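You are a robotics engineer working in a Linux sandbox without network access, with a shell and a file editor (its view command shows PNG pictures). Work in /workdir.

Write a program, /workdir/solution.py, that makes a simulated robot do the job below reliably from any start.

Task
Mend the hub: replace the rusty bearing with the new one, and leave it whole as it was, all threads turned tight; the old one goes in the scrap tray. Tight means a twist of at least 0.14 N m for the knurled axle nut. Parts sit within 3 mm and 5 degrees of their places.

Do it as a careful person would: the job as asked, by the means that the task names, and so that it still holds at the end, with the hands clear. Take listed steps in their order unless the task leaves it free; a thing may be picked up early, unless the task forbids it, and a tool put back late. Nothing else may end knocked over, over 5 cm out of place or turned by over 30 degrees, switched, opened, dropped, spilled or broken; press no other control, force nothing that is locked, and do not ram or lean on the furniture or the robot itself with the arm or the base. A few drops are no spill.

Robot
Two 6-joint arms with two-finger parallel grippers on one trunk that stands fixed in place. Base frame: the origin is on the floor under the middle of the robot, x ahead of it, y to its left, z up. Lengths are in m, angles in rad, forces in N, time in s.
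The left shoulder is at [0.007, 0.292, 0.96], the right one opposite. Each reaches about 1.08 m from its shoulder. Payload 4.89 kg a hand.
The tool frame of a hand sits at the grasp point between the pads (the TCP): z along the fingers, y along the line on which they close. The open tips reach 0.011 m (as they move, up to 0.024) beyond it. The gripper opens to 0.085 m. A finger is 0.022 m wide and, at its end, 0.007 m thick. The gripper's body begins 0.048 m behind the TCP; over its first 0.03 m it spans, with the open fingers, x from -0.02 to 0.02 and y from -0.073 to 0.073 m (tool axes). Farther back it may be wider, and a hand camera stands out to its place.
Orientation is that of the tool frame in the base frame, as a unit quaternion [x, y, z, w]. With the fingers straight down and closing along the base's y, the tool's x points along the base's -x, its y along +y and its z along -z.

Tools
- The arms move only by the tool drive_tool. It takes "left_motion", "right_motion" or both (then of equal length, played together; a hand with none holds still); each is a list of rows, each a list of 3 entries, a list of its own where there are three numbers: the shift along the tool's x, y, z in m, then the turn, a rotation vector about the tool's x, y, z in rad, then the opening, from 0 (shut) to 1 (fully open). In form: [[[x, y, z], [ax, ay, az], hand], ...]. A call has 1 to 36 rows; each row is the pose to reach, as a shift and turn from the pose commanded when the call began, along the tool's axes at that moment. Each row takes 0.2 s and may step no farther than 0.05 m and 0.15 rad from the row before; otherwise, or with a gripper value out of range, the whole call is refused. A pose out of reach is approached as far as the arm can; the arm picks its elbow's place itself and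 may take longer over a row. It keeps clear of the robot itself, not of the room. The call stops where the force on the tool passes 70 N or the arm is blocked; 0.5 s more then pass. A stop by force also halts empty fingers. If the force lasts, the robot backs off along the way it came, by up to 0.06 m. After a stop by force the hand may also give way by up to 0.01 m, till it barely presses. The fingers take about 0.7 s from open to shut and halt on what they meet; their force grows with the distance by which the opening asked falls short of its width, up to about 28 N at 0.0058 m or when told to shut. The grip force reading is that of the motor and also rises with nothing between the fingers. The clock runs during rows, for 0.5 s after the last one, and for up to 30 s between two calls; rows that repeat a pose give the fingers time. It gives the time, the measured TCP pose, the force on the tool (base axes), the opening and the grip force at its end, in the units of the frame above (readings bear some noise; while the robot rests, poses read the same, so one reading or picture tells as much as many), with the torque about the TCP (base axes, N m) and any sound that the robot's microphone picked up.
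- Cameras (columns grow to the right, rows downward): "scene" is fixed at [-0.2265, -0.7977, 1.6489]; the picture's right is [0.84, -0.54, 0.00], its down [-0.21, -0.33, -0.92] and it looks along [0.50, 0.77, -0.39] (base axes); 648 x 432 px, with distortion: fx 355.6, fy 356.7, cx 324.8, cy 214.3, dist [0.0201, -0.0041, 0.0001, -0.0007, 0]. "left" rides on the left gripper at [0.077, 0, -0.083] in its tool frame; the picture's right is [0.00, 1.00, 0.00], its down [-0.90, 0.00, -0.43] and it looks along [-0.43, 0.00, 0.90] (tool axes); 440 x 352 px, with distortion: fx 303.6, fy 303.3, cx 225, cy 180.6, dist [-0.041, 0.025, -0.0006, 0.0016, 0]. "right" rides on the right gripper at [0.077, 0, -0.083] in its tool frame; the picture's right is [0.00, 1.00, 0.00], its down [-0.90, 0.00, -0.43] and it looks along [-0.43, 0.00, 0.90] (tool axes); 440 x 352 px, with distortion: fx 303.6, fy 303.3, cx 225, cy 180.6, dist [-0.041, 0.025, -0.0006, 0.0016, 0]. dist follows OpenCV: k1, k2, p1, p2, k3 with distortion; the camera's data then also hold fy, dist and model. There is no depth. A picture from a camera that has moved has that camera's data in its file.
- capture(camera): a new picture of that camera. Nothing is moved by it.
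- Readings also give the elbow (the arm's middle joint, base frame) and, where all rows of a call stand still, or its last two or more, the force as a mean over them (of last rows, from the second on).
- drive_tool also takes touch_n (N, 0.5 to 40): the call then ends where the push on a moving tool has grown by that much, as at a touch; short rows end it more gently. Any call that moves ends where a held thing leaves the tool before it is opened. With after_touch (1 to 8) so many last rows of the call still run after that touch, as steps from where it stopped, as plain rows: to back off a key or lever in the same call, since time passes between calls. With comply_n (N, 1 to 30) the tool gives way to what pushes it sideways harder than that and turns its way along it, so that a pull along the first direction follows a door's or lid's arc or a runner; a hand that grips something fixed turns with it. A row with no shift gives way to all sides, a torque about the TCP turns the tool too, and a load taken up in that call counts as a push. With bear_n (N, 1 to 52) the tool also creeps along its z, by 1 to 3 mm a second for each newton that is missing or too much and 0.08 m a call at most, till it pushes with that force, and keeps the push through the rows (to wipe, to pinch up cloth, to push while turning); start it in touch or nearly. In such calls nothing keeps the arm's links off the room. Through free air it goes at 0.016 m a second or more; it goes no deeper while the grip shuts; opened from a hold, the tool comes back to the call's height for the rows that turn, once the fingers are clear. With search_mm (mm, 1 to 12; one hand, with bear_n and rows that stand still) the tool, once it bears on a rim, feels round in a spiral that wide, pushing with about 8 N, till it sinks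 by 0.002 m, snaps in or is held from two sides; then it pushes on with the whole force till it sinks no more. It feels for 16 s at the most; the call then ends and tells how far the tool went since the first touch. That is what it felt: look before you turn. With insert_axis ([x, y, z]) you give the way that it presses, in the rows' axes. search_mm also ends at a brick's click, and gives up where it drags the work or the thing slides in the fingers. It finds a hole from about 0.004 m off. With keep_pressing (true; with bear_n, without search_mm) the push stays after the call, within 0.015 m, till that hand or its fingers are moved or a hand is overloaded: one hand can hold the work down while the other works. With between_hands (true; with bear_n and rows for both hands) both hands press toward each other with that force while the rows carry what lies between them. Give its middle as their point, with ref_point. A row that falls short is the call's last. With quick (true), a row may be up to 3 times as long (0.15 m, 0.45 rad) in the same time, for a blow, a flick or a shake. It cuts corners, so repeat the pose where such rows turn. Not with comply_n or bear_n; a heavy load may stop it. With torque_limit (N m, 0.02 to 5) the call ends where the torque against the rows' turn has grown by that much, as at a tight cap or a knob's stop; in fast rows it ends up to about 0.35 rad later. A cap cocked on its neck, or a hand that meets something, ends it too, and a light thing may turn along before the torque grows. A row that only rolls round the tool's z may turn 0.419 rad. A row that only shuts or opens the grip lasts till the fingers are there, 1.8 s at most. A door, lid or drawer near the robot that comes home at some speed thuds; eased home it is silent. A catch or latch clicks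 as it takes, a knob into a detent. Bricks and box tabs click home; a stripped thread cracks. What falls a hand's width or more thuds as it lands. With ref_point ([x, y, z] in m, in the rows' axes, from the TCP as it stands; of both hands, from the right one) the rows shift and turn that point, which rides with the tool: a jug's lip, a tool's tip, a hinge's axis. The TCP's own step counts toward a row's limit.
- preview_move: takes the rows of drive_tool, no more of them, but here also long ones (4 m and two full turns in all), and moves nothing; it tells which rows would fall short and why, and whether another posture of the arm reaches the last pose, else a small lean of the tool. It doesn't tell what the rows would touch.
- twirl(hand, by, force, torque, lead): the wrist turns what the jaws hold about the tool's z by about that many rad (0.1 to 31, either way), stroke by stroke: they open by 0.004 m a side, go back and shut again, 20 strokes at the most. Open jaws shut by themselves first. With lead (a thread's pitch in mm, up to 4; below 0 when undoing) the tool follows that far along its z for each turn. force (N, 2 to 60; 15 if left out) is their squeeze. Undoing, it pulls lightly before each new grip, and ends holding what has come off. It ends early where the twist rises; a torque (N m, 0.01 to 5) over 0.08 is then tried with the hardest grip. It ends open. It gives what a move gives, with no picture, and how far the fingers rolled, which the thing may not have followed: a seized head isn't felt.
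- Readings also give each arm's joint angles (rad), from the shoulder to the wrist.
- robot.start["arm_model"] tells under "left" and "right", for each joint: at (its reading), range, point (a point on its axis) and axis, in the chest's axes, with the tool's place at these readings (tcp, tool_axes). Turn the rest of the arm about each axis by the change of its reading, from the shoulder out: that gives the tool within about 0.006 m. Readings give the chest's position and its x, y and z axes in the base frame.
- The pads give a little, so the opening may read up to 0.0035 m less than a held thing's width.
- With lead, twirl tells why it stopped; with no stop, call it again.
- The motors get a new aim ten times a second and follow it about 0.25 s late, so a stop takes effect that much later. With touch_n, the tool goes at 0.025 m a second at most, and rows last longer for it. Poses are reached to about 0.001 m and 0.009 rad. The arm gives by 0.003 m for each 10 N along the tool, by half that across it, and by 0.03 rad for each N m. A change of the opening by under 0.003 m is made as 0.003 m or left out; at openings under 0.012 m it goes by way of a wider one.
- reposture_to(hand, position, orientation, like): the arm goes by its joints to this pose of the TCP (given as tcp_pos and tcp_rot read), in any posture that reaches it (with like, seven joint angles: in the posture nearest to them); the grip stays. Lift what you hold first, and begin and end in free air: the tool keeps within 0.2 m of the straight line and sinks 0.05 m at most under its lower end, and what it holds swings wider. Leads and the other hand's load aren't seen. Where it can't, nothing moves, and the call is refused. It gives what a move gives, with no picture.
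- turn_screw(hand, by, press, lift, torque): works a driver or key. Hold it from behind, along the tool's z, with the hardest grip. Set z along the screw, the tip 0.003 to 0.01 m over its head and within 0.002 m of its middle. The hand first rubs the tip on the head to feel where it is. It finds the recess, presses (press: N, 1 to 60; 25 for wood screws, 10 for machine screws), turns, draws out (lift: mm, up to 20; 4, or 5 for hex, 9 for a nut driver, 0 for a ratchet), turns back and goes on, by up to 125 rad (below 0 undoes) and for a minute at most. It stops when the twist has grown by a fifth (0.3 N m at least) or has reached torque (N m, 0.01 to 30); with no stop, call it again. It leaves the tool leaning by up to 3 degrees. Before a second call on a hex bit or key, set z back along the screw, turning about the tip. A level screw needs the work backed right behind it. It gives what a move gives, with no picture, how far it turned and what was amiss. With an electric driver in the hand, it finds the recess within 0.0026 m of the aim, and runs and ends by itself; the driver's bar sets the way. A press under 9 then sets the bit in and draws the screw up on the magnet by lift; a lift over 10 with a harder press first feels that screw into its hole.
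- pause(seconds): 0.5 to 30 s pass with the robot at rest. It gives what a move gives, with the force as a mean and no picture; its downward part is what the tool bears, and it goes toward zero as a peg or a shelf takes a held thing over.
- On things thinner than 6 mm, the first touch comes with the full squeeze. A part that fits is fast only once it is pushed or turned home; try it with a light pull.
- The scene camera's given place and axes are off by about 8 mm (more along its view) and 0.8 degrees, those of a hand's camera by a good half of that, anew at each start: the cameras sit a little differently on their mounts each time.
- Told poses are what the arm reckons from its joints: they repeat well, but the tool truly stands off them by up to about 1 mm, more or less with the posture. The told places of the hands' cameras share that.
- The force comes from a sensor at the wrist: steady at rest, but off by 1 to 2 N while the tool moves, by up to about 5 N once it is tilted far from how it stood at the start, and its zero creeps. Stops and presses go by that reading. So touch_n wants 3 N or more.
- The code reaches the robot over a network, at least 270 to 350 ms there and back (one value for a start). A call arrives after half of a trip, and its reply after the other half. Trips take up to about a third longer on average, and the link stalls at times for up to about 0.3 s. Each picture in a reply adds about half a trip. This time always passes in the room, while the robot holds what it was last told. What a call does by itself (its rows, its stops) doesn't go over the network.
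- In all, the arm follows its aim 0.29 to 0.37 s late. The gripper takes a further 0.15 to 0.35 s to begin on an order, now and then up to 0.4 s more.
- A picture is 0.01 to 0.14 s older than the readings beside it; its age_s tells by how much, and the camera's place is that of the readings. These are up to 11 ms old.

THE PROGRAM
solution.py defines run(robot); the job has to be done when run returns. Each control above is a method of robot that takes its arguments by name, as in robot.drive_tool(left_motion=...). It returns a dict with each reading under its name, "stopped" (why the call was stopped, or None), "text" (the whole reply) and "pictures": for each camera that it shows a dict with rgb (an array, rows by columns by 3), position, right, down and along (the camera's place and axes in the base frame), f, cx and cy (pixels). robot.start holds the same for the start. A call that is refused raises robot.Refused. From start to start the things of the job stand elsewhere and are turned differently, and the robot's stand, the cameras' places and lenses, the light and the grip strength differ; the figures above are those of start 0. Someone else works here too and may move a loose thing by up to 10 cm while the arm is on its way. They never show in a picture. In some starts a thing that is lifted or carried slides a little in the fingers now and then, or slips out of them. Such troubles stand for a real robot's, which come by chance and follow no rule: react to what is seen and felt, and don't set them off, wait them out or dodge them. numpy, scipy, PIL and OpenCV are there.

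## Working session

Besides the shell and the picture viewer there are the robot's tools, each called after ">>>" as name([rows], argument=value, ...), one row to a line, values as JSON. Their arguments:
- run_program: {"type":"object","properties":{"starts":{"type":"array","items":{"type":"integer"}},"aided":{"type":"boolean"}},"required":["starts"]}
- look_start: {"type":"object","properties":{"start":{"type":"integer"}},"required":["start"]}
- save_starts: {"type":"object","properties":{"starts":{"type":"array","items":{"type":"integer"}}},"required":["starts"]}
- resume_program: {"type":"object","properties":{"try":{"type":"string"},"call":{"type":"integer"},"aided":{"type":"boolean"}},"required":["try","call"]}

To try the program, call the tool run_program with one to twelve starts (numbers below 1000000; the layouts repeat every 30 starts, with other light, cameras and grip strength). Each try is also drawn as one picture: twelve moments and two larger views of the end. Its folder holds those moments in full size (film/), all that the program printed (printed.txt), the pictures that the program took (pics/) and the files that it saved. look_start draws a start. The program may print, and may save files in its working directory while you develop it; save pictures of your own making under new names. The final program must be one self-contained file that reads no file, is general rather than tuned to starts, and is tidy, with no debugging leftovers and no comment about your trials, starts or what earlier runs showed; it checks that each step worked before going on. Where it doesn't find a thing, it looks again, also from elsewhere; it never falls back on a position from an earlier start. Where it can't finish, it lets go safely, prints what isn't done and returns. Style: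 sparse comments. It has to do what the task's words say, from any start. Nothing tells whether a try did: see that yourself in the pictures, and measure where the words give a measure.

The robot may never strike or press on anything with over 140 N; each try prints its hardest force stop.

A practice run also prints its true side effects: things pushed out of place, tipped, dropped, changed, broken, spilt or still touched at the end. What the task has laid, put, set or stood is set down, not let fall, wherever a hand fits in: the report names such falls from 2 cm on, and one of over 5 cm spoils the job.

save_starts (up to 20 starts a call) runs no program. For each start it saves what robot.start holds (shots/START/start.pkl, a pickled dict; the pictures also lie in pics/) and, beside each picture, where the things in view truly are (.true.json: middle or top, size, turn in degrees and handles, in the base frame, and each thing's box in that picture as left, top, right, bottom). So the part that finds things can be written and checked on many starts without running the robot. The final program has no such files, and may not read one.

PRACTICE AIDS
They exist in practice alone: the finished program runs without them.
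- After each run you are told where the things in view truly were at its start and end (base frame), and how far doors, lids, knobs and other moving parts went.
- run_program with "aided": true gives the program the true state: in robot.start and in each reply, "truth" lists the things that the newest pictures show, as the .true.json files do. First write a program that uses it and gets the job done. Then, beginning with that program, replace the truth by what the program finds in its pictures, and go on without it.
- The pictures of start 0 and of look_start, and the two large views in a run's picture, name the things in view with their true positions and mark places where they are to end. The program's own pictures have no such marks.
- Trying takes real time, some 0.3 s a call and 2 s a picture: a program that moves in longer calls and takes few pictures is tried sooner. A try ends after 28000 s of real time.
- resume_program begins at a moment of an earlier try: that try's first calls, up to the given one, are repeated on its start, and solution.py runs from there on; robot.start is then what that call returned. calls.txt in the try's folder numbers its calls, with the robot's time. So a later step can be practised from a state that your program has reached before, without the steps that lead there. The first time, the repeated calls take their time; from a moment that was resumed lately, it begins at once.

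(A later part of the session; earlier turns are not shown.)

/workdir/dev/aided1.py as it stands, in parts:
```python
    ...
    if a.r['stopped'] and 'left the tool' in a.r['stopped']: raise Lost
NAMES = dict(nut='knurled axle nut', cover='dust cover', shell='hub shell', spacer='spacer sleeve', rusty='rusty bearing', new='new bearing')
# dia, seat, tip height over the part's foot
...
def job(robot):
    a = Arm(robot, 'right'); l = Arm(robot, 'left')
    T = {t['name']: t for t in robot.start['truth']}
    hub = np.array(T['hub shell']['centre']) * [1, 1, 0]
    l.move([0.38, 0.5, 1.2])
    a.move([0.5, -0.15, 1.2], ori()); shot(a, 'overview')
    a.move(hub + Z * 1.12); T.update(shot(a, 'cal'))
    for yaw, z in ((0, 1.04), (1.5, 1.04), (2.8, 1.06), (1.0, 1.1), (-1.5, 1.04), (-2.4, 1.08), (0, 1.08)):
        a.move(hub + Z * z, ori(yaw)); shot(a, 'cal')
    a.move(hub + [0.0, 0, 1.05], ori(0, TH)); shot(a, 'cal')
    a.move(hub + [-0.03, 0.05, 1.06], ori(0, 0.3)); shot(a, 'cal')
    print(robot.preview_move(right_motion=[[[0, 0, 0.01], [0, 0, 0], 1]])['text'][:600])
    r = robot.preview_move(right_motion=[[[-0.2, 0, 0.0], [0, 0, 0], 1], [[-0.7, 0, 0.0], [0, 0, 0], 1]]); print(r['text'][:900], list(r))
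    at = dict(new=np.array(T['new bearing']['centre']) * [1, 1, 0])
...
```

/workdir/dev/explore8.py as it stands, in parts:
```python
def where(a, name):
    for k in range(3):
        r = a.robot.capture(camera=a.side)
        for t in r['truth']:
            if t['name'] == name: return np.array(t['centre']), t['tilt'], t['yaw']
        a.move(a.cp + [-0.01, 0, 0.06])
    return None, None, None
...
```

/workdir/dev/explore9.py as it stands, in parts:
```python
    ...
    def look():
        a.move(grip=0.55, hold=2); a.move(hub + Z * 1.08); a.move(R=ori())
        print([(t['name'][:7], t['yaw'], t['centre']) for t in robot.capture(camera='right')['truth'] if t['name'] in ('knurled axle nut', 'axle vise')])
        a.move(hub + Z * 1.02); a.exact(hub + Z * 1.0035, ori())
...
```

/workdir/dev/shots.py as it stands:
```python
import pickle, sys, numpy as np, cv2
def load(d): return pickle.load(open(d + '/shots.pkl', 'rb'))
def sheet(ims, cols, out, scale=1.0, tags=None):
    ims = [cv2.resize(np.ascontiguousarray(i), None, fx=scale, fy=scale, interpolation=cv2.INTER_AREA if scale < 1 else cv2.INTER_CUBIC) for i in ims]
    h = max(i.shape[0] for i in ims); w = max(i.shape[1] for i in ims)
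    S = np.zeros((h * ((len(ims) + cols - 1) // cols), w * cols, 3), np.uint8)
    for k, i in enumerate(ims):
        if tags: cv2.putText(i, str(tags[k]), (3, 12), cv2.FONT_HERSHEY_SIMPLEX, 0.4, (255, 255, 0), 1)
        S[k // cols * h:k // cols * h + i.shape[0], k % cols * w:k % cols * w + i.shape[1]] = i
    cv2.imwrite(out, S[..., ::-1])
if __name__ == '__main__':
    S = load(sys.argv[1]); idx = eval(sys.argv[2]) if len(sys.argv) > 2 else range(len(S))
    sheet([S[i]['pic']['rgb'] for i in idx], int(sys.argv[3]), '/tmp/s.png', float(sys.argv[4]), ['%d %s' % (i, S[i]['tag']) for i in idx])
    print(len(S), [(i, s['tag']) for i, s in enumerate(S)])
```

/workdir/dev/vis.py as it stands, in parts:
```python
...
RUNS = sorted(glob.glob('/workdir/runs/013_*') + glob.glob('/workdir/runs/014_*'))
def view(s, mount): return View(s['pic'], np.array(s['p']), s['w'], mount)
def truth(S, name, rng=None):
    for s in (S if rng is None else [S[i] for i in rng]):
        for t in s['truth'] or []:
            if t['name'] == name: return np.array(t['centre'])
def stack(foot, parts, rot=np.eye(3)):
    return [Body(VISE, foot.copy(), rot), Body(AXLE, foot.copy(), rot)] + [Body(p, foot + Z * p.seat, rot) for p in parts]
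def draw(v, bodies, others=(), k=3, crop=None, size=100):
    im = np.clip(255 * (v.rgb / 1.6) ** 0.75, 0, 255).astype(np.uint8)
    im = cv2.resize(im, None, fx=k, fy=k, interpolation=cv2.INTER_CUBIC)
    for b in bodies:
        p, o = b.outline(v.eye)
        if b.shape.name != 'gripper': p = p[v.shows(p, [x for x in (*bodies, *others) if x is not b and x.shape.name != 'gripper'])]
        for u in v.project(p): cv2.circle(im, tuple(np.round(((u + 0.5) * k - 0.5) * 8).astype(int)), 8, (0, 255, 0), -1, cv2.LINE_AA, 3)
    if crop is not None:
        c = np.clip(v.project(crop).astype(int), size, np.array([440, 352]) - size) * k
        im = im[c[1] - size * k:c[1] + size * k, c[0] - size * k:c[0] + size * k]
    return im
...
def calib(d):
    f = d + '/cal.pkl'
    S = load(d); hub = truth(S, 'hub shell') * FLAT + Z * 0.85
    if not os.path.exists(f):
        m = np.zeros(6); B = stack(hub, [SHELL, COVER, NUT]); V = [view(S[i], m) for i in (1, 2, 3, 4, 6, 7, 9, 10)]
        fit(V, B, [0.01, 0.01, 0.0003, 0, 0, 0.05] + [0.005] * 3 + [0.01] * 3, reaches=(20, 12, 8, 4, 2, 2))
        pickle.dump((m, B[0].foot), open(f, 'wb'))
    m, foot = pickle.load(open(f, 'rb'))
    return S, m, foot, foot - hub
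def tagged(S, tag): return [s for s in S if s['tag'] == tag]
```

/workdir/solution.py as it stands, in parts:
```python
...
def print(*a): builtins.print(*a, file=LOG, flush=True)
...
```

>>> run_program(starts=[35,46], aided=true)

```text
start 35: the program ran to its end; ended at 426 s after 231 calls; force stops 0; side effects: none; picture: runs/015_start35/film.png
truly, at the start (base frame, m): new bearing middle [0.688, -0.003, 0.855], turned 151.0 degrees; hub shell middle [0.69, -0.11, 0.932], turned -90.0 degrees; dust cover middle [0.69, -0.11, 0.972], turned -90.0 degrees; knurled axle nut middle [0.69, -0.11, 0.986], turned -90.0 degrees; scrap top [0.73, -0.3, 0.854], turned -90.0 degrees; scrap tray middle [0.73, -0.3, 0.861], turned -90.0 degrees; axle vise middle [0.69, -0.11, 0.922], turned -90.0 degrees; tumble dryer water tank middle [0.563, 0.078, 0.768], slid to 0.0 (shut 0.0, open 0.2)
truly, at the end (base frame, m): new bearing middle [0.688, -0.003, 0.855], turned 151.0 degrees; hub shell middle [0.69, -0.11, 0.932], turned -90.0 degrees; dust cover middle [0.69, -0.11, 0.972], turned -90.0 degrees; knurled axle nut middle [0.69, -0.11, 0.986], turned -87.0 degrees; scrap top [0.73, -0.3, 0.854], turned -90.0 degrees; axle vise middle [0.69, -0.11, 0.922], turned -90.0 degrees; leaflet middle [0.891, -0.193, 0.978], turned -89.0 degrees; scrap tray middle [0.73, -0.3, 0.861], turned -90.0 degrees; tumble dryer program dial middle [0.481, -0.105, 0.776], turned to -0.0 degrees (shut 0.0, open 315.0); tumble dryer water tank middle [0.563, 0.078, 0.768], slid to 0.0 (shut 0.0, open 0.2); tumble dryer power button middle [0.489, -0.26, 0.76], slid to -0.0 (shut 0.0, open 0.002); tumble dryer start button middle [0.489, -0.365, 0.76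], slid to -0.0 (shut 0.0, open 0.002); tablet tray middle [1.06, 0.05, 0.857], turned 90.0 degrees
truly, parts that move: tumble dryer water tank slides from 0 (shut) to 200 (open) mm: 0 at the start, 0 to 0 on the way, 0 at the end; tumble dryer program dial turns from 0 (shut) to 315 (open) degrees: -0 at the start, -0 to -0 on the way, -0 at the end; tumble dryer power button slides from 0 (shut) to 2 (open) mm: -0 at the start, -0 to -0 on the way, -0 at the end; tumble dryer start button slides from 0 (shut) to 2 (open) mm: -0 at the start, -0 to -0 on the way, -0 at the end

start 46: the program ran to its end; ended at 416 s after 227 calls; force stops 0; side effects: none; picture: runs/015_start46/film.png
truly, at the start (base frame, m): new bearing middle [0.586, 0.0, 0.855], turned 109.0 degrees; hub shell middle [0.54, -0.16, 0.932], turned -90.0 degrees; dust cover middle [0.54, -0.16, 0.972], turned -90.0 degrees; knurled axle nut middle [0.54, -0.16, 0.986], turned -90.0 degrees; scrap top [0.58, -0.35, 0.854], turned -90.0 degrees; scrap tray middle [0.58, -0.35, 0.861], turned -90.0 degrees; axle vise middle [0.54, -0.16, 0.922], turned -90.0 degrees
truly, at the end (base frame, m): new bearing middle [0.586, 0.0, 0.855], turned 109.0 degrees; hub shell middle [0.54, -0.16, 0.932], turned -90.0 degrees; dust cover middle [0.54, -0.16, 0.972], turned -90.0 degrees; knurled axle nut middle [0.54, -0.16, 0.986], turned -88.0 degrees; scrap top [0.58, -0.35, 0.854], turned -90.0 degrees; axle vise middle [0.54, -0.16, 0.922], turned -90.0 degrees; scrap tray middle [0.58, -0.35, 0.861], turned -90.0 degrees; leaflet middle [0.78, -0.255, 0.978], turned -88.0 degrees; tumble dryer program dial middle [0.331, -0.155, 0.776], turned to -0.0 degrees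 (shut 0.0, open 315.0); tumble dryer water tank middle [0.413, 0.028, 0.768], slid to 0.0 (shut 0.0, open 0.2); tumble dryer power button middle [0.339, -0.31, 0.76], slid to -0.0 (shut 0.0, open 0.002); laundry tablet middle [0.877, 0.0, 0.862], turned 90.0 degrees; tumble dryer start button middle [0.339, -0.415, 0.76], slid to -0.0 (shut 0.0, open 0.002); laundry tablet middle [0.91, 0.0, 0.862], turned 90.0 degrees; tablet tray middle [0.91, 0.0, 0.857], turned 90.0 degrees
truly, parts that move: tumble dryer program dial turns from 0 (shut) to 315 (open) degrees: -0 at the start, -0 to -0 on the way, -0 at the end; tumble dryer water tank slides from 0 (shut) to 200 (open) mm: 0 at the start, 0 to 0 on the way, 0 at the end; tumble dryer power button slides from 0 (shut) to 2 (open) mm: -0 at the start, -0 to -0 on the way, -0 at the end; tumble dryer start button slides from 0 (shut) to 2 (open) mm: -0 at the start, -0 to -0 on the way, -0 at the end
```

```bash
cd /workdir; cut -c1-420 runs/015_*/log.txt
```

```text
[('knurled', -90.0, [0.69, -0.11, 0.986]), ('axle vi', -90.0, [0.69, -0.11, 0.922])]
sweep -0.01 0.0279 -0.24 -0.23 -0.22 -0.21 -0.20 -0.24 -0.21 -0.23 -0.19 -0.20 -0.19 -0.18 -0.17 -0.17 -0.13 -0.14 -0.13 -0.11 -0.09 -0.10 -0.04 -0.06 -0.06 -0.11 -0.15 -0.20 -0.21 -0.25 -0.22 -0.23
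[('knurled', -87.0, [0.69, -0.11, 0.986]), ('axle vi', -90.0, [0.69, -0.11, 0.922])]
[('knurled', 85.0, [0.69, -0.11, 0.986]), ('axle vi', -90.0, [0.69, -0.11, 0.922])]
tw t 141.2 p [0.6905, -0.1102, 1.0031] q [0.05, 0.999, -0.001, -0.003] F [0.5, -0.3, -0.2] T [0.05, 0.06, 0.0] w 0.0432 g 0.0
    > fingers rolled: 2.915
    > strokes: 4
    > stopped: the twist at the wrist rose to the torque asked for
[('knurled', -83.0, [0.69, -0.11, 0.986]), ('axle vi', -90.0, [0.69, -0.11, 0.922])]
sweep -0.01 0.0288 -0.23 -0.22 -0.18 -0.21 -0.18 -0.20 -0.18 -0.19 -0.17 -0.17 -0.17 -0.15 -0.16 -0.15 -0.13 -0.13 -0.13 -0.11 -0.12 -0.11 -0.11 -0.10 -0.10 -0.10 -0.09 -0.09 -0.08 -0.07 -0.08 -0.06
[('knurled', -66.0, [0.69, -0.11, 0.986]), ('axle vi', -90.0, [0.69, -0.11, 0.922])]
tw t 224.1 p [0.6897, -0.1098, 1.0039] q [0.224, 0.975, 0.0, 0.0] F [0.5, -0.8, 0.9] T [0.13, 0.07, 0.02] w 0.0429 g 0.1
    > fingers rolled: 0.14
    > strokes: 2
    > stopped: the twist at the wrist rose to the torque asked for
[('knurled', -85.0, [0.69, -0.11, 0.986]), ('axle vi', -90.0, [0.69, -0.11, 0.922])]
sweep 0.01 0.0285 0.20 0.18 0.15 0.16 0.15 0.14 0.13 0.13 0.12 0.07 0.05 0.04 0.06 0.12 0.13 0.15 0.21 0.23 0.22 0.23 0.22 0.25 0.22 0.24 0.24 0.23 0.25 0.26 0.31 0.33 0.35 0.37 0.44 0.46 0.41 0.42 0.42 0.37 0.37 0.39 0.38 0.37 0.36 0.33 0.34 0.34 0.32 0.33 0.32 0.28 0.30 0.28 0.27 0.27 0.26 0.25 0.23 0.23 0.19 0.22 0.22 0.19 0.19 0.19 0.17 0.14 0.16 0.15 0.13 0.12
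[('knurled', -90.0, [0.69, -0.11, 0.986]), ('axle vi', -90.0, [0.69, -0.11, 0.922])]
sweep -0.01 0.0279 -0.22 -0.23 -0.23 -0.22 -0.22 -0.21 -0.20 -0.17 -0.18 -0.19 -0.16 -0.16 -0.16 -0.15 -0.14 -0.13 -0.12 -0.05 -0.06 -0.06 -0.12 -0.15 -0.18 -0.21 -0.25 -0.23 -0.22 -0.24 -0.24 -0.24
[('knurled', -87.0, [0.69, -0.11, 0.986]), ('axle vi', -90.0, [0.69, -0.11, 0.922])]
[('knurled', -90.0, [0.54, -0.16, 0.986]), ('axle vi', -90.0, [0.54, -0.16, 0.922])]
sweep -0.01 0.0285 -0.21 -0.24 -0.23 -0.25 -0.24 -0.23 -0.23 -0.23 -0.23 -0.23 -0.21 -0.25 -0.24 -0.21 -0.25 -0.20 -0.21 -0.20 -0.19 -0.16 -0.17 -0.16 -0.13 -0.13 -0.11 -0.10 -0.08 -0.01 -0.02 -0.05
[('knurled', -85.0, [0.54, -0.16, 0.986]), ('axle vi', -90.0, [0.54, -0.16, 0.922])]
[('knurled', 87.0, [0.54, -0.16, 0.986]), ('axle vi', -90.0, [0.54, -0.16, 0.922])]
tw t 133.3 p [0.5401, -0.16, 1.0034] q [0.055, 0.998, -0.001, -0.003] F [-0.2, -0.5, 0.2] T [0.06, -0.02, -0.03] w 0.0433 g 0.0
    > fingers rolled: 2.932
    > strokes: 4
    > stopped: the twist at the wrist rose to the torque asked for
[('knurled', -83.0, [0.54, -0.16, 0.986]), ('axle vi', -90.0, [0.54, -0.16, 0.922])]
sweep -0.01 0.0289 -0.23 -0.22 -0.22 -0.21 -0.22 -0.20 -0.20 -0.21 -0.18 -0.17 -0.18 -0.18 -0.15 -0.15 -0.16 -0.15 -0.13 -0.13 -0.12 -0.12 -0.13 -0.11 -0.10 -0.10 -0.09 -0.09 -0.08 -0.10 -0.07 -0.08
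[('knurled', -66.0, [0.54, -0.16, 0.986]), ('axle vi', -90.0, [0.54, -0.16, 0.922])]
tw t 216.4 p [0.54, -0.1601, 1.003] q [0.209, 0.978, 0.001, 0.001] F [-0.3, 0.0, 0.6] T [-0.02, -0.02, -0.01] w 0.0429 g 0.1
    > fingers rolled: 0.157
    > strokes: 2
    > stopped: the twist at the wrist rose to the torque asked for
[('knurled', -86.0, [0.54, -0.16, 0.986]), ('axle vi', -90.0, [0.54, -0.16, 0.922])]
sweep 0.01 0.0285 0.20 0.20 0.18 0.14 0.11 0.15 0.09 0.11 0.09 0.07 0.01 0.01 -0.02 -0.02 0.04 0.07 0.12 0.15 0.21 0.21 0.22 0.22 0.21 0.21 0.23 0.20 0.29 0.32 0.31 0.34 0.39 0.44 0.47 0.46 0.49 0.56 0.56 0.46 0.47 0.42 0.46 0.43 0.38 0.41 0.37 0.35 0.32 0.35 0.29 0.34 0.30 0.29 0.30 0.28 0.22 0.25 0.25 0.20 0.21 0.19 0.16 0.17 0.17 0.14 0.16 0.12 0.12 0.09 0.09 0.04
[('knurled', -90.0, [0.54, -0.16, 0.986]), ('axle vi', -90.0, [0.54, -0.16, 0.922])]
sweep -0.01 0.0281 -0.24 -0.25 -0.22 -0.25 -0.24 -0.26 -0.22 -0.21 -0.24 -0.23 -0.23 -0.22 -0.19 -0.17 -0.18 -0.11 -0.12 -0.12 -0.09 0.01 -0.03 -0.01 -0.03 -0.08 -0.09 -0.14 -0.16 -0.22 -0.24 -0.27
[('knurled', -88.0, [0.54, -0.16, 0.986]), ('axle vi', -90.0, [0.54, -0.16, 0.922])]
```

```bash
cd /workdir
cat > /tmp/t6.py <<'E'
exec(open('/workdir/dev/vis.py').read())
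import re
for d in RUNS:
    S=load(d); hub=truth(S,'hub shell')*FLAT+Z*0.85
    log=open(d+'/log.txt').read()
    zc=[float(re.findall(r'pick %s t \S+ p \[\S+ \S+ (\S+)\]'%n,log)[-1]) for n in ('new','cover','nut')]
    out=[]
    for idx in ((1,2,3,4,6,7,9,10),(0,2,3,6,9),(1,2,3,4,6,9)):
        m=np.zeros(6); B=stack(hub+[0.003,-0.002,0.003],[SHELL,COVER,NUT]); V=[view(S[i],m) for i in idx]
        q=fit(V,B,[0.01,0.01,0.01,0,0,0.05]+[0.005]*3+[0.01]*3,reaches=(20,12,8,4,2,2))
        out.append('%.2f %s'%(q,np.round((B[0].foot-hub)*1000,1)))
    print(d[-7:],out,np.round((np.array(zc)-[.8757,.8732,.8742])*1000,1))
E
python3 /tmp/t6.py; grep -h "as much as was asked" runs/014_start58/calls.txt | head -2; head -c 600 runs/014_start58/calls.txt
```

```text
start74 ['0.93 [-0.2  0.1 -0.8]', '0.93 [-0.1  0.  -0.7]', '0.93 [-0.2  0.1 -0.7]'] [ 0.2 -0.5  0. ]
start14 ['0.91 [-0.3 -0.  -0.9]', '0.91 [-0.2 -0.1 -0.8]', '0.92 [-0.3  0.  -0.9]'] [ 0.  -0.4 -0.1]
start15 ['0.93 [ 0.2  0.8 -0.7]', '0.93 [ 0.1  0.8 -0.6]', '0.93 [ 0.2  0.8 -0.6]'] [1.3 1.  1. ]
start31 ['0.91 [ 0.5 -0.2 -0.4]', '0.91 [ 0.5 -0.2 -0.3]', '0.91 [ 0.5 -0.2 -0.6]'] [1.1 0.2 0.6]
start35 ['0.91 [ 0.3 -0.1 -0.8]', '0.92 [ 0.4  0.  -1.1]', '0.92 [ 0.3 -0.1 -1.3]'] [1.2 0.3 1.5]
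start45 ['0.92 [-0.  -0.4 -1.2]', '0.91 [ 0.  -0.2 -1.2]', '0.91 [-0.  -0.3 -1.2]'] [ 1.  -0.2  0.3]
start46 ['0.93 [ 0.3 -0.1 -0.8]', '0.92 [ 0.3 -0.1 -0.5]', '0.93 [ 0.3 -0.1 -0.7]'] [ 0.8  0.  -0.1]
start50 ['0.92 [ 0.1  0.1 -1.1]', '0.91 [ 0.   0.  -1.1]', '0.92 [ 0.1  0.1 -1.3]'] [ 0.4 -0.2  0.5]
start56 ['0.91 [ 0.3  0.3 -1.8]', '0.91 [ 0.4  0.3 -1.7]', '0.90 [ 0.4  0.3 -1.7]'] [ 0.9 -0.1  0. ]
start58 ['0.90 [-0.5 -1.1 -2.1]', '0.90 [-0.5 -1.  -1.5]', '0.91 [-0.5 -1.  -1.7]'] [ 0.6 -0.4  0. ]
1 3.0 s drive_tool
2 4.8 s drive_tool
3 5.1 s capture
4 7.0 s drive_tool
5 7.3 s capture
6 8.9 s drive_tool
7 9.2 s capture
8 12.7 s drive_tool
9 13.0 s capture
10 16.1 s drive_tool
11 16.4 s capture
12 20.3 s drive_tool
13 20.6 s capture
14 25.7 s drive_tool
15 25.9 s capture
16 28.4 s drive_tool
17 28.7 s capture
18 33.6 s drive_tool
19 33.9 s capture
20 36.0 s drive_tool
21 36.3 s capture
22 37.8 s drive_tool
23 38.0 s capture
24 38.5 s preview_move
25 38.7 s preview_move
26 40.3 s drive_tool
27 40.6 s capture
28 41.9 s drive_tool
29 43.0 s drive_tool
30 44.2 s drive_tool
31 109.5 s twirl
3
```

```bash
cd /workdir; cat > src/a_model.py <<'E'
"""Replace the rusty bearing of a hub that stands in an axle vise.

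Things are found by fitting their outlines to the hand cameras' pictures. Every step begins
with a fresh look, so a part that has been moved or has slipped is taken from where it lies.
"""
from dataclasses import dataclass, replace
from itertools import product

import cv2
import numpy as np
from scipy.optimize import least_squares
from scipy.spatial.transform import Rotation

X, Y, Z = np.eye(3)
FLAT = np.array([1.0, 1.0, 0.0])


class Mishap(Exception):
    """A step went wrong, and may be tried again after a new look."""


class Failure(Exception):
    """The job cannot go on."""


def spin(vector):
    return Rotation.from_rotvec(vector).as_matrix()


def rotvec(matrix):
    return Rotation.from_matrix(matrix).as_rotvec()


def unit(v):
    return v / np.maximum(np.linalg.norm(v, axis=-1, keepdims=True), 1e-12)


def apart(a, b):
    return np.linalg.norm((a - b) * FLAT, axis=-1)


def circle(n):
    a = np.arange(n) * 2 * np.pi / n
    return np.stack([np.cos(a), np.sin(a), 0 * a], -1)


# ---------------------------------------------------------------- shapes

@dataclass(frozen=True)
class Shape:
    """Cylinders (radius, z0, z1) and boxes (x0, x1, y0, y1, z0, z1) that make one thing."""
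    name: str
    colour: str
    cylinders: tuple = ()
    boxes: tuple = ()
    seat: float = 0.0    # height of its foot on the axle, over the vise's foot
    width: float = 0.0   # between the fingers
    depth: float = 0.0   # of the finger tips under its top

    @property
    def height(self):
        return max(solid[-1] for solid in self.cylinders + self.boxes)

    @property
    def radius(self):
        return max([c[0] for c in self.cylinders] + [np.hypot(b[1], b[3]) for b in self.boxes])


def box(x, y, z0, z1):
    return (-x / 2, x / 2, -y / 2, y / 2, z0, z1)


NUT = Shape('axle nut', 'steel', ((0.0141, 0.0015, 0.014),), seat=0.129, width=0.029, depth=0.012)
COVER = Shape('dust cover', 'black', ((0.0185, 0.0015, 0.011),), seat=0.117, width=0.037, depth=0.009)
SHELL = Shape('hub shell', 'red', ((0.021, 0, 0.01), (0.0287, 0.01, 0.012), (0.018, 0.012, 0.058),
                                   (0.0287, 0.058, 0.06), (0.021, 0.06, 0.07)),
              seat=0.047, width=0.042, depth=0.008)
SPACER = Shape('spacer sleeve', 'yellow', ((0.0094, 0.001, 0.05),), seat=0.056, width=0.019, depth=0.023)
RUSTY = Shape('rusty bearing', 'brown', ((0.0157, 0.0005, 0.01),), seat=0.046, width=0.032, depth=0.0095)
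NEW = replace(RUSTY, name='new bearing', colour='seal')
VISE = Shape('axle vise', 'blue', boxes=(box(0.09, 0.12, 0, 0.01), box(0.058, 0.09, 0.01, 0.034)))
AXLE = Shape('axle', 'steel', ((0.01, 0.038, 0.046), (0.0058, 0.046, 0.145)), (box(0.036, 0.052, 0.036, 0.038),))
TRAY = Shape('scrap tray', 'yellow', boxes=(box(0.085, 0.1, 0, 0.022),))
TRAY_WALLS = Shape('scrap tray', 'yellow', boxes=(
    (-0.0425, -0.0395, -0.05, 0.05, 0, 0.022), (0.0395, 0.0425, -0.05, 0.05, 0, 0.022),
    (-0.0425, 0.0425, -0.05, -0.047, 0, 0.022), (-0.0425, 0.0425, 0.047, 0.05, 0, 0.022)))
LEAFLET = Shape('leaflet', 'white', boxes=((0, 0.01, -0.42, 0, 0, 0.32),))
LEAFLET_LEAN = 0.63
TRAY_FLOOR = 0.004
SEAL_RADII = (0.0089, 0.0142)
NUT_BORE = 0.0065
PITCH_MM = 1.75


def tip_reach(opening):
    return np.interp(opening, (0, 0.032, 0.047, 0.085), (0.0236, 0.0232, 0.021, 0.011))


def gripper(opening):
    """Fingers and palm in the tool frame; the first four boxes are the fingers' ends."""
    y, tip = opening / 2, tip_reach(opening)
    side = [(-0.011, 0.011, y, y + 0.0075, tip - 0.04, tip),
            (-0.008, 0.008, y + 0.007, y + 0.0145, tip - 0.04, tip - 0.006),
            (-0.019, 0.019, y, y + 0.028, -0.05, tip - 0.04),
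            (-0.014, 0.014, y, 0.062 + 0.13 * opening, -0.07, tip - 0.054)]
    both = [b for x0, x1, y0, y1, z0, z1 in side for b in ((x0, x1, y0, y1, z0, z1), (x0, x1, -y1, -y0, z0, z1))]
    return Shape('gripper', 'black', boxes=(*both, box(0.04, 0.1, -0.08, -0.048)))


@dataclass(eq=False)
class Body:
    shape: Shape
    foot: np.ndarray
    rot: np.ndarray
    grounded: bool = False   # lies on the top

    @property
    def middle(self):
        return self.foot + self.rot[:, 2] * self.shape.height / 2

    @property
    def tilt(self):
        return np.arccos(np.clip(self.rot[2, 2], -1, 1))

    def distance(self, points):
        """Signed distance of points from the surface."""
        x, y, z = np.moveaxis((points - self.foot) @ self.rot, -1, 0)
        r = np.hypot(x, y)
        gaps = [(r - radius, np.maximum(z0 - z, z - z1)) for radius, z0, z1 in self.shape.cylinders]
        gaps += [(np.maximum(x0 - x, x - x1), np.maximum(y0 - y, y - y1), np.maximum(z0 - z, z - z1))
                 for x0, x1, y0, y1, z0, z1 in self.shape.boxes]
        return np.min([np.linalg.norm(np.maximum(g, 0), axis=0) + np.minimum(np.max(g, axis=0), 0)
                       for g in gaps], axis=0)

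    def hit(self, eye, points):
        """How far along the rays from the eye to the points the body begins, 1 being at the point."""
        o = (eye - self.foot) @ self.rot
        d = (points - eye) @ self.rot + 1e-12
        spans = []
        for radius, z0, z1 in self.shape.cylinders:
            a, b = (d[..., :2] ** 2).sum(-1), d[..., :2] @ o[:2]
            root = b * b - a * (o[:2] @ o[:2] - radius ** 2)
            half = np.sign(root) * np.sqrt(np.abs(root))
            ends = (z0 - o[2]) / d[..., 2], (z1 - o[2]) / d[..., 2]
            spans.append((np.maximum((-b - half) / a, np.minimum(*ends)),
                          np.minimum((-b + half) / a, np.maximum(*ends))))
        for solid in self.shape.boxes:
            ends = (np.array(solid[::2]) - o) / d, (np.array(solid[1::2]) - o) / d
            spans.append((np.minimum(*ends).max(-1), np.maximum(*ends).min(-1)))
        return np.min([np.where((near < far) & (far > 0), near, np.inf) for near, far in spans], axis=0)

    def outline(self, eye):
        """Points of the outline as seen from the eye, and the way outward at each."""
        o = (eye - self.foot) @ self.rot
        points, along = [], []
        for radius, z0, z1 in self.shape.cylinders:
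            ring = circle(int(radius * 3500) + 12)
            for z in (z0, z1):
                points.append(ring * radius + Z * z)
                along.append(np.cross(Z, ring))
            graze = np.arccos(radius / max(radius, np.hypot(o[0], o[1])))
            zs = np.arange(z0 + 0.001, z1, 0.002)
            for a in np.arctan2(o[1], o[0]) + np.array([graze, -graze]):
                points.append(spin(Z * a)[:, 0] * radius + np.outer(zs, Z))
                along.append(np.tile(Z, (len(zs), 1)))
        for solid in self.shape.boxes:
            limits = np.reshape(solid, (3, 2))
            for k in range(3):
                steps = np.arange(limits[k, 0] + 0.006, limits[k, 1] - 0.005, 0.003)
                grid = np.meshgrid(*[steps if i == k else limits[i] for i in range(3)])
                points.append(np.stack(grid, -1).reshape(-1, 3))
                along.append(np.tile(np.eye(3)[k], (len(points[-1]), 1)))
        points = np.vstack(points) @ self.rot.T + self.foot
        side = unit(np.cross(np.vstack(along) @ self.rot.T, points - eye))
        ahead, behind = (np.isfinite(self.hit(eye, points + s * side)) for s in (5e-5, -5e-5))
        keep = ahead != behind
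        return points[keep], (side * np.where(ahead, -1, 1)[:, None])[keep]

    def rims(self, eye):
        """The visible edges as (points, ways outward, colour within); the last tells the body best.

        Steel looks much like the top, so the new bearing is told by its seal, and a nut that lies
        on the top by the dark that shows through its bore."""
        if not (self.shape == NEW or self.shape == NUT and self.grounded):
            return [(*self.outline(eye), self.shape.colour)]
        o = (eye - self.foot) @ self.rot
        near, far = (self.shape.height, 0) if o[2] > 0 else (0, self.shape.height)
        ring = np.vstack([circle(48)] * 2)
        if self.shape == NEW:
            points = ring * np.repeat(SEAL_RADII, 48)[:, None] + Z * near
            outward, keep, colour = ring * np.repeat([-1, 1], 48)[:, None], slice(None), 'seal'
        else:
            points = ring * NUT_BORE + np.outer(np.repeat([near, far], 48), Z)
            through = o + (points - o) * ((np.repeat([far, near], 48) - o[2]) / (points[:, 2] - o[2]))[:, None]
            outward, keep, colour = ring, apart(through, 0) < NUT_BORE, 'dark'
        side = unit(np.cross(np.cross(Z, ring), points - o))
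        side *= np.sign((side * outward).sum(1))[:, None]
        return [(*self.outline(eye), 'steel'), (points[keep] @ self.rot.T + self.foot, side[keep] @ self.rot.T, colour)]
E
cat > src/b_vision.py <<'E'


# ---------------------------------------------------------------- vision

CAMERA_AT = np.array([0.077, 0.0, -0.083])
CAMERA_AXES = np.array([[0, 1, 0], [-0.9028, 0, -0.43], [-0.43, 0, 0.9028]]).T


class View:
    """A hand camera's picture. `mount` is the camera's shift and turn off its nominal place."""

    def __init__(self, picture, tcp, opening, mount):
        self.told = np.stack([picture[k] for k in ('right', 'down', 'along')], -1)
        tool = self.told @ CAMERA_AXES.T
        self.told_eye = tcp + tool @ CAMERA_AT
        self.fingers = Body(gripper(opening), tcp, tool)
        self.mount = mount
        self.focal = np.array([picture['f'], picture.get('fy', picture['f'])])
        self.centre = np.array([picture['cx'], picture['cy']])
        self.lens = np.asarray(picture.get('dist', np.zeros(5)), float)
        self.rgb = balanced(picture['rgb'])

    @property
    def eye(self):
        return self.told_eye + self.told @ self.mount[:3]

    @property
    def axes(self):
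        return self.told @ spin(self.mount[3:])

    def project(self, points):
        c = (points - self.eye) @ self.axes
        x, y = np.moveaxis(np.clip(c[..., :2] / np.maximum(c[..., 2:], 1e-3), -1.2, 1.2), -1, 0)
        k1, k2, p1, p2, k3 = self.lens
        r2 = x * x + y * y
        gain = 1 + r2 * (k1 + r2 * (k2 + r2 * k3))
        bent = (x * gain + 2 * p1 * x * y + p2 * (r2 + 2 * x * x), y * gain + p1 * (r2 + 2 * y * y) + 2 * p2 * x * y)
        return np.stack(bent, -1) * self.focal + self.centre

    def on_plane(self, pixels, z):
        flat = cv2.undistortPoints(((pixels - self.centre) / self.focal)[:, None], np.eye(3), self.lens)[:, 0]
        rays = np.column_stack([flat, np.ones(len(flat))]) @ self.axes.T
        return self.eye + rays * (z - self.eye[2]) / np.minimum(rays[:, 2:], -0.05)

    def shows(self, points, bodies=()):
        """Which points are in the picture and hidden by neither the fingers nor the bodies."""
        pixels = self.project(points)
        seen = np.all((pixels > 3) & (pixels < np.array(self.rgb.shape[1::-1]) - 4), -1)
        for body in (self.fingers, *bodies):
            seen &= body.hit(self.eye, points) > 0.995
        return seen

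    def across(self, points, outward, others, steps):
        """For the visible edge points: the points, their pixels and normals, and the colours along these."""
        seen = self.shows(points + 0.001 * outward, others) & self.shows(points - 0.001 * outward, others)
        points, outward = points[seen], outward[seen]
        pixels = self.project(points)
        normals = unit(self.project(points + 1e-4 * outward) - pixels)
        lines = pixels[:, None] + np.reshape(steps, (-1, 1)) * normals[:, None]
        aside = normals[:, None, ::-1] * [1, -1]
        return points, pixels, normals, sum(sample(self.rgb, lines + k * aside) for k in (-1, 0, 1)) / 3

    def blobs(self, colour, z, hiding, area):
        """Middles, at height z, of the patches of a colour whose areas there lie in that range."""
        mask = cv2.morphologyEx((likeness(self.rgb, colour) > 0.5).astype(np.uint8), cv2.MORPH_OPEN, np.ones((2, 2)))
        pixels = np.argwhere(mask)[:, ::-1]
        if not len(pixels):
            return []
        points = self.on_plane(pixels.astype(float), z)
        mask[mask > 0] = self.shows(points, hiding)
        count, labels = cv2.connectedComponents(cv2.dilate(mask, np.ones((3, 3))))
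        labels = (labels * mask)[pixels[:, 1], pixels[:, 0]]
        rays = points - self.eye
        areas = (rays @ self.axes[:, 2]) ** 3 / np.abs(rays[:, 2]) / self.focal.prod()
        return [points[labels == k].mean(0) for k in range(1, count) if area[0] < areas[labels == k].sum() < area[1]]

    def plain(self, grid):
        """Which cells of a grid on the top show a bare, even surface."""
        rgb = sample(self.rgb, self.project(grid))
        level = rgb.mean(-1)
        slope = np.hypot(*np.gradient(cv2.GaussianBlur(np.log(level), (0, 0), 0.8)))
        tint = np.ptp(cv2.GaussianBlur(rgb, (0, 0), 1), axis=-1) / level
        return self.shows(grid) & (slope < 0.035) & (tint < 0.2) & (level > 0.42)


def balanced(rgb):
    """The picture scaled so that its bright, dull-coloured parts are a neutral 1."""
    rgb = cv2.GaussianBlur(rgb.astype(np.float32), (0, 0), 0.7) + 1
    pixels = rgb[::4, ::4].reshape(-1, 3)
    light = pixels.min(1)
    return rgb / np.median(pixels[light >= np.percentile(light, 60)], axis=0)


def likeness(rgb, colour):
    """About 1 for that colour and 0 for others."""
    r, g, b = np.moveaxis(rgb, -1, 0)
    level = (r + g + b) / 3 + 0.08
    dull = 2 - np.ptp(rgb, axis=-1) / level / 0.2
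    value = {'red': (r - 1.6 * np.maximum(g, b)) / level / 0.45,
             'brown': np.minimum.reduce([r - 1.04 * g, 2.4 * g - r, 1.6 * b - g]) / level / 0.12,
             'yellow': (np.minimum(r, 1.4 * g) - 1.3 * b) / level / 0.4,
             'blue': (b - 1.15 * r) / level / 0.3,
             'seal': (b - 1.42 * np.maximum(r, g)) / level / 0.16,
             'black': np.minimum((0.55 - level) / 0.15, dull),
             'dark': (0.42 - level) / 0.15,
             'steel': np.minimum((level - 0.3) / 0.1, dull)}[colour]
    return np.clip(value, 0, 1)


def sample(image, pixels):
    if not pixels.size:
        return np.zeros((*pixels.shape[:2], 3))
    pixels = pixels.astype(np.float32)
    return cv2.remap(image, pixels[..., 0], pixels[..., 1], cv2.INTER_LINEAR, borderMode=cv2.BORDER_REPLICATE)


def edges(view, body, others, reach):
    """Match the body's rims to the picture, by colour from afar and by contrast from near.

    Yields points, normals, the pixels found and their weights."""
    steps = np.arange(-reach - 1, reach + 1.01, 0.25)
    for points, outward, colour in body.rims(view.eye):
        if colour == 'steel' and reach > 5:
            continue
        points, pixels, normals, colours = view.across(points, outward, others, steps)
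        if colour == 'steel' or reach < 3:
            change = np.linalg.norm(colours[:, :-8] - colours[:, 8:], axis=-1) / 0.15
        else:
            like = likeness(colours, colour)
            change = np.maximum(like[:, :-8] - like[:, 8:], 0) / 0.3
        best = np.argmax(change * np.exp(-0.5 * (steps[4:-4] / reach) ** 2), 1)
        off = steps[4:-4][best]
        weights = np.minimum(change[np.arange(len(best)), best], 1) * (np.abs(off) < reach)
        yield points, normals, pixels + off[:, None] * normals, weights


def fit(views, bodies, others, shift, turn=0.0, camera=False, frame=np.eye(3), reaches=(12, 7, 4, 2, 2)):
    """Move the bodies as one till their rims match the views; return the share that matches.

    `shift` and `turn` are the spreads along and about the frame's axes, 0 where fixed.
    With `camera`, the camera's place on its mount is fitted too."""
    spread = np.concatenate([np.broadcast_to(s, 3) for s in (shift, turn, 0.005 * camera, 0.01 * camera)])
    free = spread > 0
    pivot, mount = bodies[0].middle, views[0].mount
    start, first = [(body.foot, body.rot) for body in bodies], mount.copy()

    def place(x):
        change = np.zeros(12)
        change[free] = x * spread[free]
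        mount[:] = first + change[6:]
        rot = spin(frame @ change[3:6])
        for body, (foot, was) in zip(bodies, start):
            body.foot, body.rot = pivot + frame @ change[:3] + rot @ (foot - pivot), rot @ was

    def misses():
        return np.concatenate([((view.project(local @ body.rot.T + body.foot) - found) * normals).sum(1)
                               for view, body, local, normals, found in matches])

    def residuals(x):
        place(x)
        miss = misses()
        return np.append(weights * miss / (1 + (miss / (0.3 * reach)) ** 2) ** 0.25, x)

    x, share = np.zeros(free.sum()), 0.0
    for reach in reaches:
        matches, weights = [], np.zeros(0)
        for view, body in product(views, bodies):
            rest = [b for b in (*bodies, *others) if b is not body]
            for points, normals, found, weight in edges(view, body, rest, reach):
                matches.append((view, body, (points - body.foot) @ body.rot, normals, found))
                weights = np.append(weights, weight)
        share = 0.0
        if len(weights) >= 20:
            x = least_squares(residuals, x, max_nfev=12).x
            place(x)
            share = np.mean(weights * (np.abs(misses()) < 1))
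    return share


def colour_match(views, body, others):
    """How well the body's colour shows within its rim and not beyond it, up to 1."""
    scores = []
    for view in views:
        points, outward, colour = body.rims(view.eye)[-1]
        like = likeness(view.across(points, outward, others, (-1.7, 2.2))[3], colour)
        scores += list(like[:, 0] - like[:, 1] * (colour != 'steel'))
    match = np.sum(scores) / max(len(scores), 20)
    if body.shape == NUT:
        face = body.foot + (circle(24) * 0.0105 + Z * NUT.height) @ body.rot.T
        match *= np.mean([likeness(sample(view.rgb, view.project(face)[None]), 'steel') for view in views])
    return match
E
python3 - <<'E'
s=open('/workdir/dev/vis.py').read()
s=s.replace("fit(V, B, [0.01, 0.01, 0.0003, 0, 0, 0.05] + [0.005] * 3 + [0.01] * 3, reaches=(20, 12, 8, 4, 2, 2))","fit(V, B, [], (0.01, 0.01, 0), (0, 0, 0.05), camera=True, reaches=(20, 12, 8, 4, 2, 2))").replace("(1, 2, 3, 4, 6, 7, 9, 10)","(0, 2, 3, 6, 9)").replace("B = stack(hub, [SHELL","B = stack(hub + Z * 0.0003, [SHELL")
s=s.replace("p, o = b.outline(v.eye)","p = np.vstack([r[0] for r in b.rims(v.eye)])")
open('/workdir/dev/vis.py','w').write(s)
E
rm runs/*/cal.pkl
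cat > /tmp/t7.py <<'E'
exec(open('/workdir/dev/vis.py').read())
NAME={NUT:'knurled axle nut',COVER:'dust cover',SHELL:'hub shell',SPACER:'spacer sleeve',RUSTY:'rusty bearing',NEW:'new bearing',TRAY:'scrap tray',VISE:'axle vise'}
R={}; rng=np.random.default_rng(0)
for d in RUNS:
    S,m,foot,e=calib(d)
    for tag,sh,st in [('overview',NEW,None),('table new',NEW,None),('near new',NEW,None),('table spacer',SPACER,None),('near spacer',SPACER,None),('table shell',SHELL,None),('near shell',SHELL,None),('table cover',COVER,None),('near cover',COVER,None),('table nut',NUT,None),('near nut',NUT,None),('in tray',RUSTY,None),('overview',TRAY,None),('in tray',TRAY,None),
         ('before nut',VISE,[SHELL,COVER,NUT]),('before rusty',VISE,[RUSTY]),('after shell',VISE,[SHELL]),('hover new',VISE,[]),('before nut',NUT,[SHELL,COVER]),('before cover',COVER,[SHELL]),('before shell',SHELL,[]),('before spacer',SPACER,[RUSTY]),('before rusty',RUSTY,[]),('after new',NEW,[]),
         ('before cover',NUT,[SHELL,COVER]),('before shell',COVER,[SHELL]),('before rusty',SPACER,[RUSTY]),('after new',RUSTY,[]),('before rusty',NEW,[])]:
        s=tagged(S,tag)[-1]; v=view(s,m)
        if st is None:
            c=truth([s],NAME[sh])
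            if c is None: continue
            f=(c+e)*FLAT+Z*(foot[2]+(0.004 if sh==RUSTY else 0)); O=stack(foot,[])
        else:
            f=foot+Z*sh.seat; O=stack(foot,st)
        b=Body(sh,f+circle(7)[rng.integers(7)]*0.003,np.eye(3),st is None); B=[b]
        if sh==VISE: B=[b,replace(b,shape=AXLE)]; O=O[2:]
        q=fit([v],B,O,(0.01,0.01,0),(0,0,0.1*bool(sh.boxes)))
        R.setdefault((tag,sh.name),[]).append([q,colour_match([v],b,O+B[1:]),*(b.foot-f)[:2]*1000])
for k,a in R.items():
    a=np.array(a); print('%-14s %-14s share %.2f-%.2f col %.2f-%.2f  mean %s max %s'%(*k,a[:,0].min(),a[:,0].max(),a[:,1].min(),a[:,1].max(),a[:,2:].mean(0).round(1),np.abs(a[:,2:]).max(0).round(1)))
E
python3 /tmp/t7.py
```

```text
overview       new bearing    share 0.66-0.96 col 0.93-1.00  mean [0.9 0.6] max [1.5 1.6]
table new      new bearing    share 0.61-0.87 col 0.87-1.00  mean [0.7 0.4] max [1.2 1. ]
near new       new bearing    share 0.62-0.69 col 0.98-1.00  mean [ 1.2 -0. ] max [2.2 0.6]
table spacer   spacer sleeve  share 0.75-0.94 col 0.55-0.61  mean [ 0.3 -0.4] max [0.7 1.3]
near spacer    spacer sleeve  share 0.92-0.98 col 0.65-0.70  mean [ 0.5 -0.2] max [0.9 0.8]
table shell    hub shell      share 0.97-1.00 col 0.92-1.00  mean [ 0.1 -0.2] max [0.8 0.9]
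near shell     hub shell      share 0.94-1.00 col 0.96-1.00  mean [0.3 0. ] max [0.9 0.8]
table cover    dust cover     share 0.99-1.00 col 0.98-1.00  mean [ 0.5 -0.2] max [1.1 0.8]
near cover     dust cover     share 0.99-1.00 col 0.86-0.98  mean [ 0.8 -0.1] max [1.2 0.4]
table nut      axle nut       share 0.58-0.78 col 1.00-1.00  mean [ 0.2 -0.1] max [0.8 0.8]
near nut       axle nut       share 0.72-0.81 col 0.85-0.98  mean [0.4 0.2] max [1.  1.4]
in tray        rusty bearing  share 0.74-0.95 col 0.44-0.59  mean [1.  0.3] max [1.7 0.8]
overview       scrap tray     share 0.92-0.97 col 0.94-0.99  mean [ 1.4 -0.7] max [2.1 1. ]
in tray        scrap tray     share 0.81-0.97 col 0.92-0.93  mean [1.1 0. ] max [1.6 0.4]
before nut     axle vise      share 0.89-0.97 col 0.76-0.94  mean [0.1 0.1] max [0.5 0.4]
before rusty   axle vise      share 0.91-0.96 col 0.79-0.94  mean [ 0.1 -0. ] max [0.4 0.5]
after shell    axle vise      share 0.92-0.95 col 0.77-0.93  mean [ 0. -0.] max [0.3 0.2]
hover new      axle vise      share 0.85-0.92 col 0.77-0.99  mean [-0.5 -0.1] max [1.1 0.4]
before nut     axle nut       share 0.40-0.97 col 0.56-0.89  mean [-1.1  0.3] max [3.3 2.7]
before cover   dust cover     share 0.79-0.88 col 0.88-0.99  mean [0.3 0.2] max [0.4 0.5]
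before shell   hub shell      share 0.97-1.00 col 0.94-0.99  mean [ 0.1 -0. ] max [0.5 0.2]
before spacer  spacer sleeve  share 0.83-0.92 col 0.44-0.62  mean [0.4 0.3] max [0.7 0.5]
before rusty   rusty bearing  share 0.66-0.86 col 0.76-0.98  mean [0.7 0.5] max [1.2 1.1]
after new      new bearing    share 0.80-0.96 col 0.97-0.99  mean [1.4 0.1] max [1.7 0.4]
before cover   axle nut       share 0.15-0.41 col 0.00-0.23  mean [-1.9  1.3] max [3.8 3.3]
before shell   dust cover     share 0.33-0.46 col -0.06-0.01  mean [-5.1 -6.1] max [7.9 8.2]
before rusty   spacer sleeve  share 0.30-0.41 col 0.03-0.13  mean [ 0.5 -0.1] max [0.9 0.6]
after new      rusty bearing  share 0.63-0.97 col -0.02-0.04  mean [1.4 0.2] max [2.  0.5]
before rusty   new bearing    share 0.26-0.72 col -0.00-0.06  mean [ -5.7 -11.1] max [14.3 33.5]
```

```bash
cd /workdir; cat > /tmp/t8.py <<'E'
exec(open('/workdir/dev/vis.py').read())
ims=[]
for d in RUNS[7],RUNS[6]:
    S,m,foot,e=calib(d)
    for tag,sh in (('table new',NEW),('near new',NEW),('after new',NEW),('before rusty',RUSTY)):
        s=tagged(S,tag)[-1]; v=view(s,m)
        f=(truth([s],'new bearing')+e)*FLAT+Z*foot[2] if tag in('table new','near new') else foot+Z*sh.seat
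        b=Body(sh,f,np.eye(3),True)
        ims.append(draw(v,[b],stack(foot,[]),k=6,crop=b.middle,size=36))
sheet(ims,4,'/tmp/s.png')
E
python3 /tmp/t8.py
```

```text
(no output)
```

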